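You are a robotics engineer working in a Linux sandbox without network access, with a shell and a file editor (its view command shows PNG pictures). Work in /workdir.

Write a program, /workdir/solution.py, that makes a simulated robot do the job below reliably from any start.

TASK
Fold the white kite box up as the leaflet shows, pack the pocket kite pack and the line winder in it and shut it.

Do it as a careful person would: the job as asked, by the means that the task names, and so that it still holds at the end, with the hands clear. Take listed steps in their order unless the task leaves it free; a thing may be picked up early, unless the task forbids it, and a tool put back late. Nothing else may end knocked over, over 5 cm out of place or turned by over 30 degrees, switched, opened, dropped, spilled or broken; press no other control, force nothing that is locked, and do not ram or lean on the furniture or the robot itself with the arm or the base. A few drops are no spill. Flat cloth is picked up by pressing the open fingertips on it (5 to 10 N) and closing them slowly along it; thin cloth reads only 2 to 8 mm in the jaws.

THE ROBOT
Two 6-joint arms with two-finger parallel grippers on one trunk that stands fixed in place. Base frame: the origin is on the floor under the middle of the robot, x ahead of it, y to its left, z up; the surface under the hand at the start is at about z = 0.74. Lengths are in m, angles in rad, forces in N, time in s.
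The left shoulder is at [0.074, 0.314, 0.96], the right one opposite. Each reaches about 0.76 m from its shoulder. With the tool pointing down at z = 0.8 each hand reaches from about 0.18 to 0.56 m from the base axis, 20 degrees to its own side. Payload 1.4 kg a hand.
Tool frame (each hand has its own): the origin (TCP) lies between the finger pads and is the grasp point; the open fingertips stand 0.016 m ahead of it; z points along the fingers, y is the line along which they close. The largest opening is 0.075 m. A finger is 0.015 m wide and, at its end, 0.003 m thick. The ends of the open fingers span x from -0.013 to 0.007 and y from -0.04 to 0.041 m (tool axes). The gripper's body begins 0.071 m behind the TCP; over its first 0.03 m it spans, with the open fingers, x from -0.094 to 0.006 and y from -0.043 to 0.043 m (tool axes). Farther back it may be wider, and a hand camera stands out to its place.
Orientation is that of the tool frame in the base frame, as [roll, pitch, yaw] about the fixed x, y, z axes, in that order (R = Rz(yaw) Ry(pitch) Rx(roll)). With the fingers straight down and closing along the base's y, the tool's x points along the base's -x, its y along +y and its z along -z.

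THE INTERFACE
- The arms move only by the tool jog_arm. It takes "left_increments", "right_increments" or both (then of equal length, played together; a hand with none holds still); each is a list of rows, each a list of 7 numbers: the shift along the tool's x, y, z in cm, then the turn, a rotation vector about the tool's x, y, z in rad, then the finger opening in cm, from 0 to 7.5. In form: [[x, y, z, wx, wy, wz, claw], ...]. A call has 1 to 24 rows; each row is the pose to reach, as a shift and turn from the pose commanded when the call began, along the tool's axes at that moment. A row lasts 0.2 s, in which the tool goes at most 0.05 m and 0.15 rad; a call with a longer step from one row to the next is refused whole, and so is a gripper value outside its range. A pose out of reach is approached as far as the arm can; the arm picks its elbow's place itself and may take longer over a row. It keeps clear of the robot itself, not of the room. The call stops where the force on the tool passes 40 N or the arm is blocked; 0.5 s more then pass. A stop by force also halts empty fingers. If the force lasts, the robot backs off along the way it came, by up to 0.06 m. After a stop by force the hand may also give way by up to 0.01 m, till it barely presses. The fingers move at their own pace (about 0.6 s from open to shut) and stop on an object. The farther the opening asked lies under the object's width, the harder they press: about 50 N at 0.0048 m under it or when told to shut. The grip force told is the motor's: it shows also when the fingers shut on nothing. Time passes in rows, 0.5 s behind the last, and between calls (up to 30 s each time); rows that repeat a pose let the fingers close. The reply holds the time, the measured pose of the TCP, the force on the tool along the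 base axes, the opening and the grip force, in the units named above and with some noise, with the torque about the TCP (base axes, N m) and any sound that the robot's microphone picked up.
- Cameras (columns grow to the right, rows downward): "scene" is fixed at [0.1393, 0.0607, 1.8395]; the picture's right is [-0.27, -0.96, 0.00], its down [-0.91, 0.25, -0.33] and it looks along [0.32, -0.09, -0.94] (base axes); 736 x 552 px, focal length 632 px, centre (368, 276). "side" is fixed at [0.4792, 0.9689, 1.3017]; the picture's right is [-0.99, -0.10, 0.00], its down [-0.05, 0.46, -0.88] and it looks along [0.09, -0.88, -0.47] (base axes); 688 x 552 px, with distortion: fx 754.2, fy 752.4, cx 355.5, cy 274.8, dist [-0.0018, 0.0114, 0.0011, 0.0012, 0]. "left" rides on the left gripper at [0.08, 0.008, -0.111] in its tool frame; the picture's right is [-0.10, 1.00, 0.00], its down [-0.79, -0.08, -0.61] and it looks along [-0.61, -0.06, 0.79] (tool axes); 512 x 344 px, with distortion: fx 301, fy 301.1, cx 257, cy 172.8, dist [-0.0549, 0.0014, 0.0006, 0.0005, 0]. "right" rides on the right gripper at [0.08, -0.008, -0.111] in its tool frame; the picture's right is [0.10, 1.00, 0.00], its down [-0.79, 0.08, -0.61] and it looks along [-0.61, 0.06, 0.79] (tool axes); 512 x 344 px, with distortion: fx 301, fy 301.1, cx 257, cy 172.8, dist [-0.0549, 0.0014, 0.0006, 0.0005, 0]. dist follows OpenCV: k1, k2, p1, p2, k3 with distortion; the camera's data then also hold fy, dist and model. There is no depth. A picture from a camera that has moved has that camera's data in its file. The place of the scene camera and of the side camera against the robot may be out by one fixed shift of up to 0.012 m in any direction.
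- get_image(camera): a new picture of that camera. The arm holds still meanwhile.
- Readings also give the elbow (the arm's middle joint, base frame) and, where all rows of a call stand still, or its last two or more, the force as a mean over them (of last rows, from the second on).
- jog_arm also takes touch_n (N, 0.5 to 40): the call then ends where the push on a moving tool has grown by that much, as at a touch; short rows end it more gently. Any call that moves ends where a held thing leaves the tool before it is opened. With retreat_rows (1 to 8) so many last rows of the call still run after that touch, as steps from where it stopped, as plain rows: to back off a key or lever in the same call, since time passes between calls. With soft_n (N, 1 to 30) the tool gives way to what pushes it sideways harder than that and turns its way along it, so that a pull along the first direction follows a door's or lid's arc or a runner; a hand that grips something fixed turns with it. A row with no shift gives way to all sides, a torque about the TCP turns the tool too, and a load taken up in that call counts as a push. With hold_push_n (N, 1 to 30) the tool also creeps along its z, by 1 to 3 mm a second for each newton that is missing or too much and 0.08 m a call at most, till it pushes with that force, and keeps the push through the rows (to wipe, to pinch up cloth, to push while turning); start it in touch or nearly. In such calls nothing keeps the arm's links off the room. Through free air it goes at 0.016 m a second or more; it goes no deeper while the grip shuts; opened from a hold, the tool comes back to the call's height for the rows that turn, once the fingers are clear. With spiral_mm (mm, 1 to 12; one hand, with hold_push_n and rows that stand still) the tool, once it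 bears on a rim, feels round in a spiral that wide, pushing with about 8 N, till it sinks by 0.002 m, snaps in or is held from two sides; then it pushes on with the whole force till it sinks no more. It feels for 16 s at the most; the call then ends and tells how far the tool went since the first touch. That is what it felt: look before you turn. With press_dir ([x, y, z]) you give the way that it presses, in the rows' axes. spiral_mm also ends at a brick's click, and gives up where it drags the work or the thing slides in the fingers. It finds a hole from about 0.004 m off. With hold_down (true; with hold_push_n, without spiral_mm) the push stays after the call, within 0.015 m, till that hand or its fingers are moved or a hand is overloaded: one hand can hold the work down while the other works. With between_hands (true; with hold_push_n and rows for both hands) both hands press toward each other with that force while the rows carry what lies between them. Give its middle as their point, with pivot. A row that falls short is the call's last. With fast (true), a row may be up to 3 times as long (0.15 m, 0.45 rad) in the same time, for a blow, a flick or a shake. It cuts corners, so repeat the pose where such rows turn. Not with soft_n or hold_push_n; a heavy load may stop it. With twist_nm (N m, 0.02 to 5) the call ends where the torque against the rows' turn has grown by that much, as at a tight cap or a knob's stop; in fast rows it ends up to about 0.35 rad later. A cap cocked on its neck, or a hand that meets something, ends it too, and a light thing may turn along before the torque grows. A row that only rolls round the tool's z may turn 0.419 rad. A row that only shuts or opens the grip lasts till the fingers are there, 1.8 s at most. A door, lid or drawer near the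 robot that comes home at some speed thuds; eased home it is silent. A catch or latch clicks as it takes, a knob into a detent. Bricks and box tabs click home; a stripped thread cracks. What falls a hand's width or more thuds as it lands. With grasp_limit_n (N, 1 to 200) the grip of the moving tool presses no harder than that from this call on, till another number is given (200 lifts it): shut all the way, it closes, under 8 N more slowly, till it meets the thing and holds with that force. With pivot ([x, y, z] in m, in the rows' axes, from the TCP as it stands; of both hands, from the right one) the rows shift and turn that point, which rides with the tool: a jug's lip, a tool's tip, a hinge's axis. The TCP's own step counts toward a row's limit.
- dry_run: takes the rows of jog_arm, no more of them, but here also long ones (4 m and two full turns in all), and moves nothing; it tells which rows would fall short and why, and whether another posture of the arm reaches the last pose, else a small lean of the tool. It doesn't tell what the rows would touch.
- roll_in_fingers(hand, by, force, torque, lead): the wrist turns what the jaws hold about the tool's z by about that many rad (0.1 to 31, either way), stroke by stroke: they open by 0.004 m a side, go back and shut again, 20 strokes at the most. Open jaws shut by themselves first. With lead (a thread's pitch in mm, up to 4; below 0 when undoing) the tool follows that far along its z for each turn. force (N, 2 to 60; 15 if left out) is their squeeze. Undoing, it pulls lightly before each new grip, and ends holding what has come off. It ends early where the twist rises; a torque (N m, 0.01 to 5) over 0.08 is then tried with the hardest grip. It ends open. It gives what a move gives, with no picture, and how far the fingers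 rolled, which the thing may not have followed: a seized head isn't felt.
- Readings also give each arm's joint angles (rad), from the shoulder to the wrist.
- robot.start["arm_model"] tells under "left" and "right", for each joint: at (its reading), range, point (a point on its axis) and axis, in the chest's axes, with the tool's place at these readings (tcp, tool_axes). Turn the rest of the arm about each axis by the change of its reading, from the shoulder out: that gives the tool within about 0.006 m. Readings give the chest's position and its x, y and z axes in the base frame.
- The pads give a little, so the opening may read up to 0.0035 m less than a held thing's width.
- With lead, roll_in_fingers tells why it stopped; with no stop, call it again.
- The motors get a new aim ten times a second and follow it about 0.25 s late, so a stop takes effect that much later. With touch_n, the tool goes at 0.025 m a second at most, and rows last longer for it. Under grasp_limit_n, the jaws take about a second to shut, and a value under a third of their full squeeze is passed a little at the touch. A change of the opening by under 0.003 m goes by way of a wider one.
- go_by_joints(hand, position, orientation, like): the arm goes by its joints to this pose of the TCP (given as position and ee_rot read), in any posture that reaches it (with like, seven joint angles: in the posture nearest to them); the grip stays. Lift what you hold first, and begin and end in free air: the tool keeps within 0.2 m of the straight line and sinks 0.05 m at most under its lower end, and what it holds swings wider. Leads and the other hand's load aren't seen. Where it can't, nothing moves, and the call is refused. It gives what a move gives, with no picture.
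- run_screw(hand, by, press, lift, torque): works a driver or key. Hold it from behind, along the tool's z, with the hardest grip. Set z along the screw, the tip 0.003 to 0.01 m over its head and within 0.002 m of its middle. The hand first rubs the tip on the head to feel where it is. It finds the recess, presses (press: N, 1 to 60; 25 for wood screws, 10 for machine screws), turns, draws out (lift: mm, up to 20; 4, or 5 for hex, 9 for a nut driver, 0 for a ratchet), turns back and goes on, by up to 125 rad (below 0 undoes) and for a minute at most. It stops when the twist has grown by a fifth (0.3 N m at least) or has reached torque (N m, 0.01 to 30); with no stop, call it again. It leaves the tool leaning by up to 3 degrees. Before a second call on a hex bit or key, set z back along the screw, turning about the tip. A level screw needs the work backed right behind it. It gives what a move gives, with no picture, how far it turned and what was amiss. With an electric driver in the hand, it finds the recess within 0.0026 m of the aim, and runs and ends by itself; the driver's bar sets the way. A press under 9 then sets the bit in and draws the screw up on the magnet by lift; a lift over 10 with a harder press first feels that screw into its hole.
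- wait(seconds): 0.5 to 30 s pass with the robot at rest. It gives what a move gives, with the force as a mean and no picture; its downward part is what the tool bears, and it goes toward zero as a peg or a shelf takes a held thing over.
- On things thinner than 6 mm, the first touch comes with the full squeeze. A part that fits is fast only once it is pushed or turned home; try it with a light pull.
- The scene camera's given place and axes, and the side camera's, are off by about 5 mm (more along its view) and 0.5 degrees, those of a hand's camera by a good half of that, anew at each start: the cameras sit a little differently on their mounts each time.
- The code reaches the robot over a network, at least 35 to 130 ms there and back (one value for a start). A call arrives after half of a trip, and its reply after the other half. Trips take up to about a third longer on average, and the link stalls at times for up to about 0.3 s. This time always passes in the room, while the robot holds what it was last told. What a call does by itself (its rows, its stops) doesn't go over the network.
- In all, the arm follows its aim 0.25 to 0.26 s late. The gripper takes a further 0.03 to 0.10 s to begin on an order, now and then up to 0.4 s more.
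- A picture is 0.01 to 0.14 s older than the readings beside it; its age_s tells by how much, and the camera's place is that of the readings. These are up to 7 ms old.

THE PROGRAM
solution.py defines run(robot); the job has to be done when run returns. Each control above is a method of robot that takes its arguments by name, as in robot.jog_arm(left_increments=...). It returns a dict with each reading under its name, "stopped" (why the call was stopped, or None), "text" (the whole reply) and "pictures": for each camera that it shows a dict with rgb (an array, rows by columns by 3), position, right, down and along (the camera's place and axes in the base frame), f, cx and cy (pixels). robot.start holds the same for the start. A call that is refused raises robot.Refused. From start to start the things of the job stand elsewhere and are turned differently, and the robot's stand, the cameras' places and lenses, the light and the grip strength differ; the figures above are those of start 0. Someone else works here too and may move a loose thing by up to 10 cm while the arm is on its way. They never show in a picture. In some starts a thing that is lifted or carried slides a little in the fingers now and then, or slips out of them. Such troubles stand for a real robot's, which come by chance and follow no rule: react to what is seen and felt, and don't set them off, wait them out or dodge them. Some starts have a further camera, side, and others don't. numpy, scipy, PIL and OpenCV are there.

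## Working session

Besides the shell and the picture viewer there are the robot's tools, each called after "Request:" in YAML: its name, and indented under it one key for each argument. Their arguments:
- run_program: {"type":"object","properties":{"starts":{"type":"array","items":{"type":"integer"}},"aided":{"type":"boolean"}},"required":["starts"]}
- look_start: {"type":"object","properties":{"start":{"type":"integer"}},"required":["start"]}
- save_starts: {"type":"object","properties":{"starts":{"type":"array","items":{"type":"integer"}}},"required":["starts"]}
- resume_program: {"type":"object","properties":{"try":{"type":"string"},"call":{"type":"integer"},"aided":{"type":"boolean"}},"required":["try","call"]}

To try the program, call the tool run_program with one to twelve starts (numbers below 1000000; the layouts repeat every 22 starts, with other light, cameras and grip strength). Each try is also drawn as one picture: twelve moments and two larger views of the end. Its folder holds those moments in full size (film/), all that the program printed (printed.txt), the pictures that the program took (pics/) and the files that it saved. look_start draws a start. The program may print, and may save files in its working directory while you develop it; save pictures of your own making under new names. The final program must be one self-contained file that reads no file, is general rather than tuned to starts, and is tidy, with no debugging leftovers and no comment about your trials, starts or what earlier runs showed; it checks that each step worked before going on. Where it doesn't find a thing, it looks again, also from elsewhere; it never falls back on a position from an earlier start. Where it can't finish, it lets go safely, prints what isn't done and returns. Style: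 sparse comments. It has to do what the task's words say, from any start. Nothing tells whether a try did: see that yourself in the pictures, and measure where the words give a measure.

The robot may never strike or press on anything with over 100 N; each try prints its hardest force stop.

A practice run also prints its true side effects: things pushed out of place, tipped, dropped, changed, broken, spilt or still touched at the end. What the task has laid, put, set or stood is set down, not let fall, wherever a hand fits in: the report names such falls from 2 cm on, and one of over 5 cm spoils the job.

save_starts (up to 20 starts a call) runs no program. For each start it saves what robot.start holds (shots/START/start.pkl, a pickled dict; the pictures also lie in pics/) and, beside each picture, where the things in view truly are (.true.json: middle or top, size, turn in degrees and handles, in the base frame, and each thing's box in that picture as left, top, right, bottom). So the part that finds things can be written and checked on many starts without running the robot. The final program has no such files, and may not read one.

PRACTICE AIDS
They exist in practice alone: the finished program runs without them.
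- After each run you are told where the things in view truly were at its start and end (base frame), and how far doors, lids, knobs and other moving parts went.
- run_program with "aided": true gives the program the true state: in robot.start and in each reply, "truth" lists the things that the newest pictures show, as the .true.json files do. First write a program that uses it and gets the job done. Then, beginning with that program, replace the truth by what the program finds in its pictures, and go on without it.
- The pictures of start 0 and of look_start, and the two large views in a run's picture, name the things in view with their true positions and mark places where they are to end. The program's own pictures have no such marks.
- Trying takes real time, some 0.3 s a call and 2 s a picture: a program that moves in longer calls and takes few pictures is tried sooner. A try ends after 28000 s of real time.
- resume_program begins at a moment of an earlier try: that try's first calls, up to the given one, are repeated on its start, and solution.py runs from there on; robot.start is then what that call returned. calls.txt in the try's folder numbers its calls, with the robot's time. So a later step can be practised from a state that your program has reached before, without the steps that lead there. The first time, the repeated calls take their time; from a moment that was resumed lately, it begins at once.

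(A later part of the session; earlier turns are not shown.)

```bash
cd /workdir && cp -r dev old/dev_070 && ls runs | tail -30 && wc -l dev/*.py
```

```text
068_start4
068_start5
068_start6
068_start7
068_start8
068_start9
069_start0
069_start1
069_start10
069_start12
069_start2
069_start3
069_start4
069_start5
069_start6
069_start7
069_start8
069_start9
070_start0
070_start10
070_start13
070_start14
070_start15
070_start16
070_start17
070_start18
070_start19
070_start20
070_start21
070_start5
   137 dev/a_geo.py
   153 dev/b_model.py
   275 dev/c_fit.py
   184 dev/d_robot.py
    26 dev/dry.py
     6 dev/e1.py
    32 dev/e2.py
   118 dev/e_room.py
    11 dev/ed.py
   173 dev/f_sight.py
   354 dev/h_fold.py
   210 dev/i_pack.py
   220 dev/j_job.py
    61 dev/lib0.py
    40 dev/mosaic.py
    22 dev/sheet.py
    48 dev/t_cal.py
    41 dev/t_cal2.py
    18 dev/t_cal3.py
    18 dev/t_cal4.py
    37 dev/t_cal5.py
    47 dev/t_cal6.py
    38 dev/t_cal7.py
    25 dev/t_cal8.py
    13 dev/t_find.py
    31 dev/t_geo.py
    25 dev/t_lib.py
    27 dev/t_look.py
    46 dev/t_reach.py
    27 dev/t_scan.py
    28 dev/t_stiff.py
     8 dev/t_walls.py
   135 dev/x_dev.py
  2634 total
```

```bash
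cd /workdir && cat dev/j_job.py dev/i_pack.py
```

```text
ACROSS = pose(turn(EZ, 160), (425, 85, TABLE))
SQUARE = pose(turn(EZ, -90), (400, 0, TABLE))
CLOSER = pose(turn(EZ, -92), (394, 0, TABLE))


class Job(Packer):
    """The leaflet's steps, each repeated till a look shows it done."""

    def __init__(self, robot):
        super().__init__(robot)
        self.left, self.right = self.arms.values()
        self.broken = False

    def attempts(self, done, what, count=4):
        for attempt in range(count):
            if done():
                return
            yield attempt
        if not done():
            raise Trouble(what)

    def expect(self, name, angle, low, high, busy=()):
        self.box = self.box.bent({name: angle})
        self.look({name: (low, high)}, busy)

    def near(self, goal, distance, angle):
        off = inverse(goal) @ self.box.T
        return np.linalg.norm(off[:2, 3]) < distance and abs(heading(off[:3, 0])) < angle

    def get_ready(self):
        self.clear_view()
        self.find_box()
        if not self.sightings:
            self.calibrate(5)
        for name in SIZES:
            self.set_aside(name, 335)
        for _ in self.attempts(lambda: self.near(ACROSS, 14, 5), "the blank does not slide into place", 12):
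            self.drag(self.drag_plan(ACROSS))
            self.find_box()
        self.clear_view()
        self.calibrate(9)

    def raise_front(self):
        for _ in self.attempts(lambda: self.box.angle("front") > 14, "the front wall does not rise"):
            self.scoop(self.left, self.box.crease("front", 45), 58.8)
            self.expect("front", 22, 0, 60)
        for attempt in self.attempts(lambda: self.box.angle("front") > 84, "the front wall does not stand", 3):
            self.pinch_fold(self.left, self.box.crease("front", 30), self.box.angle("front"), 159 + 3 * attempt, -20)
            self.box = self.box.bent({"front": 89, ("front ear", 1): -14, ("front ear", -1): -14})
            self.look({"front": (10, 110)})

    def raise_back(self):
        for _ in self.attempts(lambda: self.box.angle("back") > 78, "the back wall does not stand", 5):
            if not 5 < self.box.angle("back") < 40:
                self.bring_to(ACROSS, 25, 8)
            if not self.broken:
                self.tip_up(self.left)
                self.box = self.box.bent({"back": 22})
            self.level_base(self.left)
            self.look({"back": (0, 85)}, [self.left])
            self.broken = self.box.angle("back") > 13
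            if self.broken:
                self.push_back_wall(self.right)
                self.box = self.box.bent({"back": 85, ("back ear", 1): -11, ("back ear", -1): -11})
                self.look({"back": (0, 100), ("back ear", 1): (-28, 5), ("back ear", -1): (-28, 5)})
            else:
                self.unhold(self.left)

    def bring_to(self, goal, distance=10, angle=4):
        for _ in self.attempts(lambda: self.near(goal, distance, angle), "the box does not slide into place", 6):
            self.slide(goal)
            self.look()

    def hand_at(self, side):
        return self.right if side > 0 else self.left

    def hold_floor(self, arm):
        self.hold(arm, self.box.T @ pose(turn(EX, 10) @ leaning(90 + arm.side * 90, 70, -1), (-arm.side * 42, -8, 3)))

    def open_sides(self):
        return [side for side in (1, -1) if side not in self.latched]

    def fold_ears(self, least=79):
        for side in self.open_sides():
            arm, walls = self.hand_at(side), ("front", "back")

            def out():
                return [wall for wall in walls if self.box.angle((wall + " ear", side)) < least]

            for attempt in self.attempts(lambda: not out(), "an ear does not stay in"):
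                self.bring_to(SQUARE, 16, 6)
                self.hold_floor(self.other(arm))
                for wall in out():
                    self.fold_ear(arm, wall, side, 152 + 4 * attempt)
                    self.box = self.box.bent({(wall + " ear", side): 88})
                self.unhold(self.other(arm))
                self.look({**{wall: (60, 95) for wall in walls}, **{(wall + " ear", side): (-20, 108) for wall in walls}})

    def stand_walls(self):
        def low():
            return [wall for wall, least in (("back", 77), ("front", 84.5)) if self.box.angle(wall) < least]

        for attempt in self.attempts(lambda: not low(), "the long walls do not stand upright"):
            side = (-1, 1)[attempt % 2]
            arm = self.hand_at(side)
            self.bring_to(SQUARE, 16, 6)
            self.hold_floor(self.other(arm))
            for wall in low():
                self.stand_wall(arm, wall, side, 93)
                self.let_go(arm)
                self.box = self.box.bent({wall: 88 if wall == "front" else 81})
            self.unhold(self.other(arm))
            self.look({"front": (62, 96), "back": (62, 96), ("front ear", side): (50, 100), ("back ear", side): (50, 100)})
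            self.fold_ears(70)

    def fold_side(self, side):
        arm, mate = self.hand_at(side), self.hand_at(-side)
        outer, top, inner = ((part, side) for part in ("outer", "top", "inner"))
        for _ in self.attempts(lambda: side in self.latched, "a side wall does not click home"):
            self.bring_to(SQUARE, 16, 6)
            if self.box.angle(outer) < 35:
                self.fold_ears(70)
                if not self.latched:
                    self.stand_walls()
                for _ in self.attempts(lambda: self.box.angle(inner) > 9, "an inner wall does not rise"):
                    self.scoop(arm, self.box.crease(inner, -15), 56.4, 33, (side,), 22 * side)
                    self.expect(inner, 15, 0, 45)
            self.hold_base(mate, -side)
            prop = self.box.angle("back") < 85.5 and not self.latched
            clicked = self.roll_side(arm, side, prop)
            self.let_go(mate) if prop else self.unhold(mate)
            if clicked:
                self.latched.add(side)
                self.box = self.box.bent({outer: 89.5, top: 82, inner: 97.5, "back": 87, ("front ear", side): 90, ("back ear", side): 90})
                self.look()
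            else:
                self.box = self.box.bent({outer: 53, top: 55, inner: 60})
                self.look({outer: (0, 96), top: (0, 100), inner: (0, 115), "front": (62, 96), "back": (62, 96)})

    def pack(self, name, v, lean):
        for _ in self.attempts(lambda: self.in_box(name) is not None, f"the {name} is not in the box"):
            self.bring_to(SQUARE, 16, 6)
            self.set_aside(name, 0)
            arm = self.nearer(self.things[name])
            if self.take(arm, name):
                self.put(arm, name, v, lean)
            self.look()

    def fold_flaps(self):
        for arm in (self.right, self.left):
            name = ("wing", -arm.side)
            for attempt in self.attempts(lambda: self.box.angle(name) > 86, "a wing of the lid does not stay folded", 3):
                self.bring_to(SQUARE, 12, 4)
                self.hold_tuck(self.other(arm))
                self.fold_wing(arm, 156 + 4 * attempt)
                self.let_go(self.other(arm), 34, 45)
                self.expect(name, 91, 0, 115)
        for _ in self.attempts(lambda: self.box.angle("tuck") > 55, "the tuck flap does not stay folded", 3):
            self.bring_to(CLOSER, 13, 4.5)
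            self.hold_tuck(self.right)
            self.hold_rim(self.left)
            self.fold_tuck(self.right)
            self.unhold(self.left)
            self.box = self.box.bent({"tuck": 68, "lid": 0})
            self.look({"lid": (-25, 20), "tuck": (0, 100)})

    def close(self):
        for _ in self.attempts(lambda: self.box.angle("lid") > 28, "the lid does not come down", 3):
            self.bring_to(CLOSER, 14, 5)
            self.hold_rim(self.left)
            self.lower_lid(self.right)
            self.unhold(self.left)
            self.expect("lid", 36, -10, 60)
        for _ in self.attempts(lambda: self.box.angle("lid") + self.box.angle("back") > 174, "the lid does not stay shut", 3):
            self.hold_rim(self.left)
            self.shut(self.right)
            self.unhold(self.left)
            self.box = self.box.bent({"tuck": 87})
            self.expect("lid", 91, 30, 96)

    def let_all_go(self):
        for arm in self.arms.values():
            if arm in self.held:
                self.travel(arm, raised(self.held[arm], 60), speed=120)
                self.move({arm: [Step(self.held.pop(arm))]}, 28)
                self.let_go(arm, 74)
            elif self.clearance(arm, [arm.aim.T], arm.width) < 12:
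                self.let_go(arm, min(arm.width + 14, 75), 60)
        self.park()

    def carry_out(self, step, tries=3):
        """Does a step; after trouble it frees the hands, looks and begins the step anew. Returns what went wrong."""
        trouble = None
        for _ in range(tries):
            try:
                if trouble and self.views:
                    self.look()
                return step()
            except (Trouble, self.robot.Refused) as error:
                trouble = error
                self.probe(error)
            with suppress(Trouble, self.robot.Refused):
                self.let_all_go()
        return trouble

    def steps(self):
        return [("find and place the blank", self.get_ready),
                ("raise the front wall", self.raise_front),
                ("raise the back wall", self.raise_back),
                ("turn the box", lambda: self.bring_to(SQUARE)),
                ("fold the ears in", self.fold_ears),
                ("stand the long walls up", self.stand_walls),
                ("fold the right side wall", lambda: self.fold_side(1)),
                ("fold the left side wall", lambda: self.fold_side(-1)),
                ("pack the kite pack", lambda: self.pack(PACK, 28, 16)),
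                ("pack the line winder", lambda: self.pack(WINDER, -24, -6)),
                ("fold the lid's flaps", self.fold_flaps),
                ("shut the lid", self.close)]




class Packer(Folder):
    """Packs the things, folds the lid's flaps and shuts the box."""

    def __init__(self, robot):
        super().__init__(robot)
        self.carried, self.held = None, {}

    def grip(self, arm, T, opening=35, distance=70, force=45):
        self.travel(arm, backed(T, distance), opening)
        self.move({arm: [Step(T, opening)]}, 70)
        self.move({arm: [Step(T, 0)]}, rest=5, grasp_limit_n=force)

    def nearer(self, T):
        return self.arms["left" if T[1, 3] > 0 else "right"]

    def handy(self, place, clear):
        """Whether a thing there is in easy reach and, if asked, out of the way of the folding."""
        reach = np.hypot(place[0] - 60, abs(place[1]) - 300)
        return reach < 480 and place[0] > 320 and abs(place[1]) > clear

    def set_aside(self, name, clear):
        """Slides a thing to a free and handy part of the table."""
        for _ in range(3):
            view = self.find(name)
            T = self.things[name]
            if self.handy(T[:3, 3], clear):
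                return
            (wood,), grid = view.from_above([np.maximum(-view.card, 0) * (1 - view.red)], vec(450, 0, TABLE), (250, 720), 10)
            wood[np.linalg.norm(grid - T[:3, 3], axis=2) < 85] = 1
            room = cv2.distanceTransform((wood > 0.6).astype(np.uint8), cv2.DIST_L2, 3) * 10
            spots = [p for p, r in zip(grid.reshape(-1, 3), room.ravel())
                     if r > 65 and p[1] * T[1, 3] > 0 and p[0] > 350 and self.handy(p + 30 * EX, clear + 25)]
            if not spots:
                return
            top = T[:3, 3]
            goal = min(spots, key=lambda p: np.linalg.norm(p - top))
            arm, corner = self.nearer(T), vec(min(top[0], goal[0] + 60), goal[1], top[2])
            del self.things[name]
            points = np.vstack([np.linspace(top, corner, 5), np.linspace(corner, vec(*goal[:2], top[2]), 3)[1:]])
            self.drag({arm: [self.pointing(arm, p) for p in points]}, 6)
            self.clear_view()

    def take(self, arm, name):
        """Picks a thing up across its width; tells whether it is in the hand."""
        _, width, height = SIZES[name]

        def hand(T, flip):
            return pose(frame(-EZ, flip * T[:3, 0]), (*T[:2, 3], TABLE + height - 12))

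        T = self.things[name]
        flip = self.best_flip(arm, lambda flip: [Step(hand(T, flip))])
        self.travel(arm, hand(T, flip) @ pose(None, (30, 0, -100)), 74)
        score, T = self.pin(self.shoot(arm.hand), name, T, 24)
        if score < 0.45:
            return False
        grasp = hand(T, flip)
        self.move({arm: [Step(raised(grasp, 45)), Step(raised(grasp, 18))]})
        self.move({arm: [Step(grasp)]}, 40)
        self.move({arm: [Step(grasp, 0)]}, rest=6, grasp_limit_n=40)
        if not width - 12 < arm.width < width + 4:
            self.let_go(arm, 74)
            return False
        del self.things[name]
        self.carried, self.held = inverse(arm.pose) @ T, {arm: grasp}
        self.move({arm: [Step(raised(grasp, 20)), Step(raised(grasp, 95))]})
        return True

    def put(self, arm, name, v, lean):
        """Sets the held thing down in the box, at v from its middle."""
        _, width, height = SIZES[name]

        def hand(v, rise, lean):
            rise += height - 9 + width / 2 * abs(sind(lean))
            return placed(self.box.T, (0, v, rise), tilted(90 + lean, -arm.side)).T

        way = [hand(v / 4, 85, max(lean, 8)), hand(v / 2, 42, (lean + max(lean, 4)) / 2), hand(v, 20, lean), hand(v, 0, lean)]
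        self.travel(arm, way[0], speed=120)
        self.held = {}
        if arm.width < width - 14:
            return
        view = self.shoot(arm.hand)
        view.T = hand(0, 0, 0) @ inverse(arm.pose) @ view.T
        score, T = self.pin(view, name, hand(0, 0, 0) @ self.carried, 30, True)
        slid = apply(inverse(hand(0, 0, 0)), T[:3, 3])[0] if score > 0.35 else 0
        self.probe(f"slid {slid:.0f} score {score:.2f}")
        way = [T @ pose(None, (-slid, 0, 0)) for T in way]
        self.move({arm: [Step(T) for T in way[:3]]}, 60)
        self.move({arm: [Step(way[3]), Step(way[3], None, -2 * EZ)]}, 25)
        self.move({arm: [Step(way[3], arm.width + 9)]}, rest=4)
        self.move({arm: [Step(T) for T in way[2::-1]]}, 70)

    def in_box(self, name):
        """Where the last look shows the thing in the box, in the box's frame; None if it does not."""
        middle = apply(self.box.T, (0, 0, 3 + SIZES[name][2]))
        score, T = max((find_thing(view, name, middle, (45, 45), 3, range(0, 360, 6), True) for view in self.views), key=lambda found: found[0])
        self.probe(f"slid in box {name[-4:]} {score:.2f} {apply(inverse(self.box.T), T[:3, 3]).round()} {wrap(heading(T[:3, 0]) - heading(self.box.T[:3, 0])):.0f}")
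        return inverse(self.box.T) @ T if score > 0.4 else None

    def on_tuck(self, arm, lid, fold, torque=0.0, pull=0.0):
        side, C = -arm.side, self.box.bent({"lid": lid}).crease("tuck", -34 * arm.side)
        step = placed(C, 25 * ray(fold), tilted(fold, side, 36 * side), 0, -pull * EZ)
        step.wrench[3:] += C[:3, 0] * (torque + 0.025 * pull * cosd(fold))
        return step

    def hold_tuck(self, arm):
        self.grip(arm, self.on_tuck(arm, self.box.angle("lid"), self.box.angle("tuck")).T, 40, 45, 55)

    def fold_tuck(self, arm, end=134.0):
        """Turns the pinched tuck flap over; the lid leans back so that the hand can follow."""
        first, free = self.box.angle("lid"), 0.68 * (end - 17)
        way = np.array([(first, self.box.angle("tuck"), 0, 0), (first, 20, 0.3, 2.5), (0, 50, 0.25, 2.5), (-25, 92, 0.18, 4), (-52, end, 0.2, 3.5)])
        for a, b in zip(way, way[1:]):
            self.move({arm: [self.on_tuck(arm, *row) for row in np.linspace(a, b, 5)[1:]]}, 60, rest=2)
            self.probe("fold")
        self.note(self.robot.wait(seconds=4))
        self.move({arm: [self.on_tuck(arm, *row) for row in np.linspace(way[-1], (-35, free, 0, 0), 4)[1:]]}, 60)
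        self.move({arm: [self.on_tuck(arm, *row) for row in np.linspace((-35, free, 0, 0), (12, free - 10, 0, -2.5), 7)[1:]]}, 60, rest=3)
        self.move({arm: [self.on_tuck(arm, -2, free - 5)]}, 60)
        self.let_go(arm, 34, 55)

    def push_round(self, arm, name, along, radius, end, hand, need, held=None):
        """Pushes a panel round its crease with the shut fingers, a little at a time, as hard as it takes.
        hand and need give the hand's turn and the force at an angle; the other hand may have pinched the lid at held."""
        mate, angle, extra, C = self.other(arm), self.box.angle(name), 0.0, self.box.crease(name, along)

        def crease():
            return C if held is None else mate.pose @ inverse(held) @ C

        def thickness(angle):
            return HALF + np.abs(ray(angle + 90) @ hand(angle)) @ vec(7.5, 3, 0)

        def step(angle, gap=0.0, push=0.0):
            point = radius * ray(angle) - (gap + thickness(angle)) * ray(angle + 90)
            return placed(crease(), point, hand(angle), 0, push * ray(angle + 86))

        def play(steps, speed):
            paths = {arm: steps}
            if held is not None:
                back = [-0.9 * s.wrench[:3] for s in steps]
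                paths[mate] = [Step(held, 0, f, np.cross(s.T[:3, 3] - held[:3, 3], f) / 1300) for s, f in zip(steps, back)]
            self.move(paths, speed, rest=1)

        near = step(angle, 15).T
        self.travel(arm, max(raised(near, 30), backed(near, 40), key=arm.margin), 0)
        play([step(angle, 10)], 70)
        for _ in range(12):
            goal = min(angle + min(22, 1400 / radius), end)
            play([step(a, 0, need(a) + extra) for a in ((angle + goal) / 2, goal)], 50)
            tip = apply(inverse(crease()), arm.pose[:3, 3])[1:]
            angle = goal + wrap(heading(tip) - goal) + np.degrees(thickness(goal) / np.linalg.norm(tip))
            extra = np.clip(extra + np.clip(0.003 * radius * (goal - angle), -2, 1.0), -1, 3)
            self.probe(f"goal {goal:.0f} got {angle:.0f} r {np.linalg.norm(tip):.0f} extra {extra:.1f}")
            if angle > end - 3:
                break
        self.note(self.robot.wait(seconds=3))
        free = 0.68 * (angle - 17) - min(14, 500 / radius)
        play([step(a) for a in np.linspace(angle, free, 6)] + [Step(backed(step(free, 4).T, 55))], 80)

    def fold_wing(self, arm, end=151.0):
        side = -arm.side
        self.push_round(arm, ("wing", side), 166, 35, end, lambda a: tilted(np.interp(a, (0, 60, 150), (-7, 15, 50)), side, -30 * side),
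                        lambda a: np.interp(a, (0, 35, 70, 150), (2, 4.5, 3, 3.8)), self.other(arm).aim.T)

    def lower_lid(self, arm, end=74.0):
        side = -arm.side
        self.push_round(arm, "lid", 36 * side, 92, end,
                        lambda a: tilted(np.interp(a, (0, 68), (-13, 8)), side, np.interp(a, (0, 50), (64, 25)) * side),
                        lambda a: np.interp(a, (-20, 15, 70), (1.5, 3, 2)))

    def hold_rim(self, arm):
        side = -arm.side
        self.hold(arm, placed(self.box.T, (90.5 * side, -22, 65), leaning(90 - 90 * side, 58)).T, 13)

    def shut(self, arm, fold=128.0, reach=29.0, lean=33.0):
        """The jaws squeeze lid and tuck flap together over their crease and lower them till the flap is behind
        the front wall; one finger then presses the lid home."""
        side, C = -arm.side, self.box.crease("lid")

        def step(angle, elevation, opening, gap=0.0, press=0.0):
            R, ahead = tilted(elevation, side, np.interp(angle, (48, 76), (lean, 18)) * side), ray(angle + 90)
            gap += HALF + abs(ahead @ R[:, 0]) * 6
            return placed(C, (109.6 - reach) * ray(angle) - gap * ahead, R, opening, press * ahead, -side * opening / 2)

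        def astride(angle, fold, press=0.0):
            return angle, angle - 90 + fold / 2, 2 * reach * cosd(fold / 2), 0, press

        def run(*rows, speed=40, **options):
            steps = [step(*row) for a, b in zip(rows, rows[1:]) for row in np.linspace(a, b, 6)[1:]]
            self.move({arm: steps}, speed, rest=2, **options)

        first, free = self.box.angle("lid"), self.box.angle("tuck")
        above = (first, max(astride(first, free)[1], -8), 64, 8, 0)
        self.travel(arm, raised(step(*above).T, 32), 64)
        self.move({arm: [step(*above)]}, 70)
        run(above, astride(first + 5, free), astride(first + 7, 95), astride(first + 7, fold), grasp_limit_n=40)
        self.probe("tuck")
        run(astride(first + 7, fold), astride(56, fold, 1))
        self.probe("over")
        run(astride(56, fold, 1), astride(76, fold, 1.5))
        self.probe("in")
        run(astride(76, fold, 1.5), (78, 8, 48, 0, 2), (88, 0, 64, 0, 2.5), speed=30)
        self.probe("down")
        self.move({arm: [step(91, 0, 64, press=8)]}, 25)
        self.probe("pressed")
        self.note(self.robot.wait(seconds=6))
        self.move({arm: [step(90, 0, 64), Step(raised(step(90, 0, 64).T, 70))]}, 40)
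```

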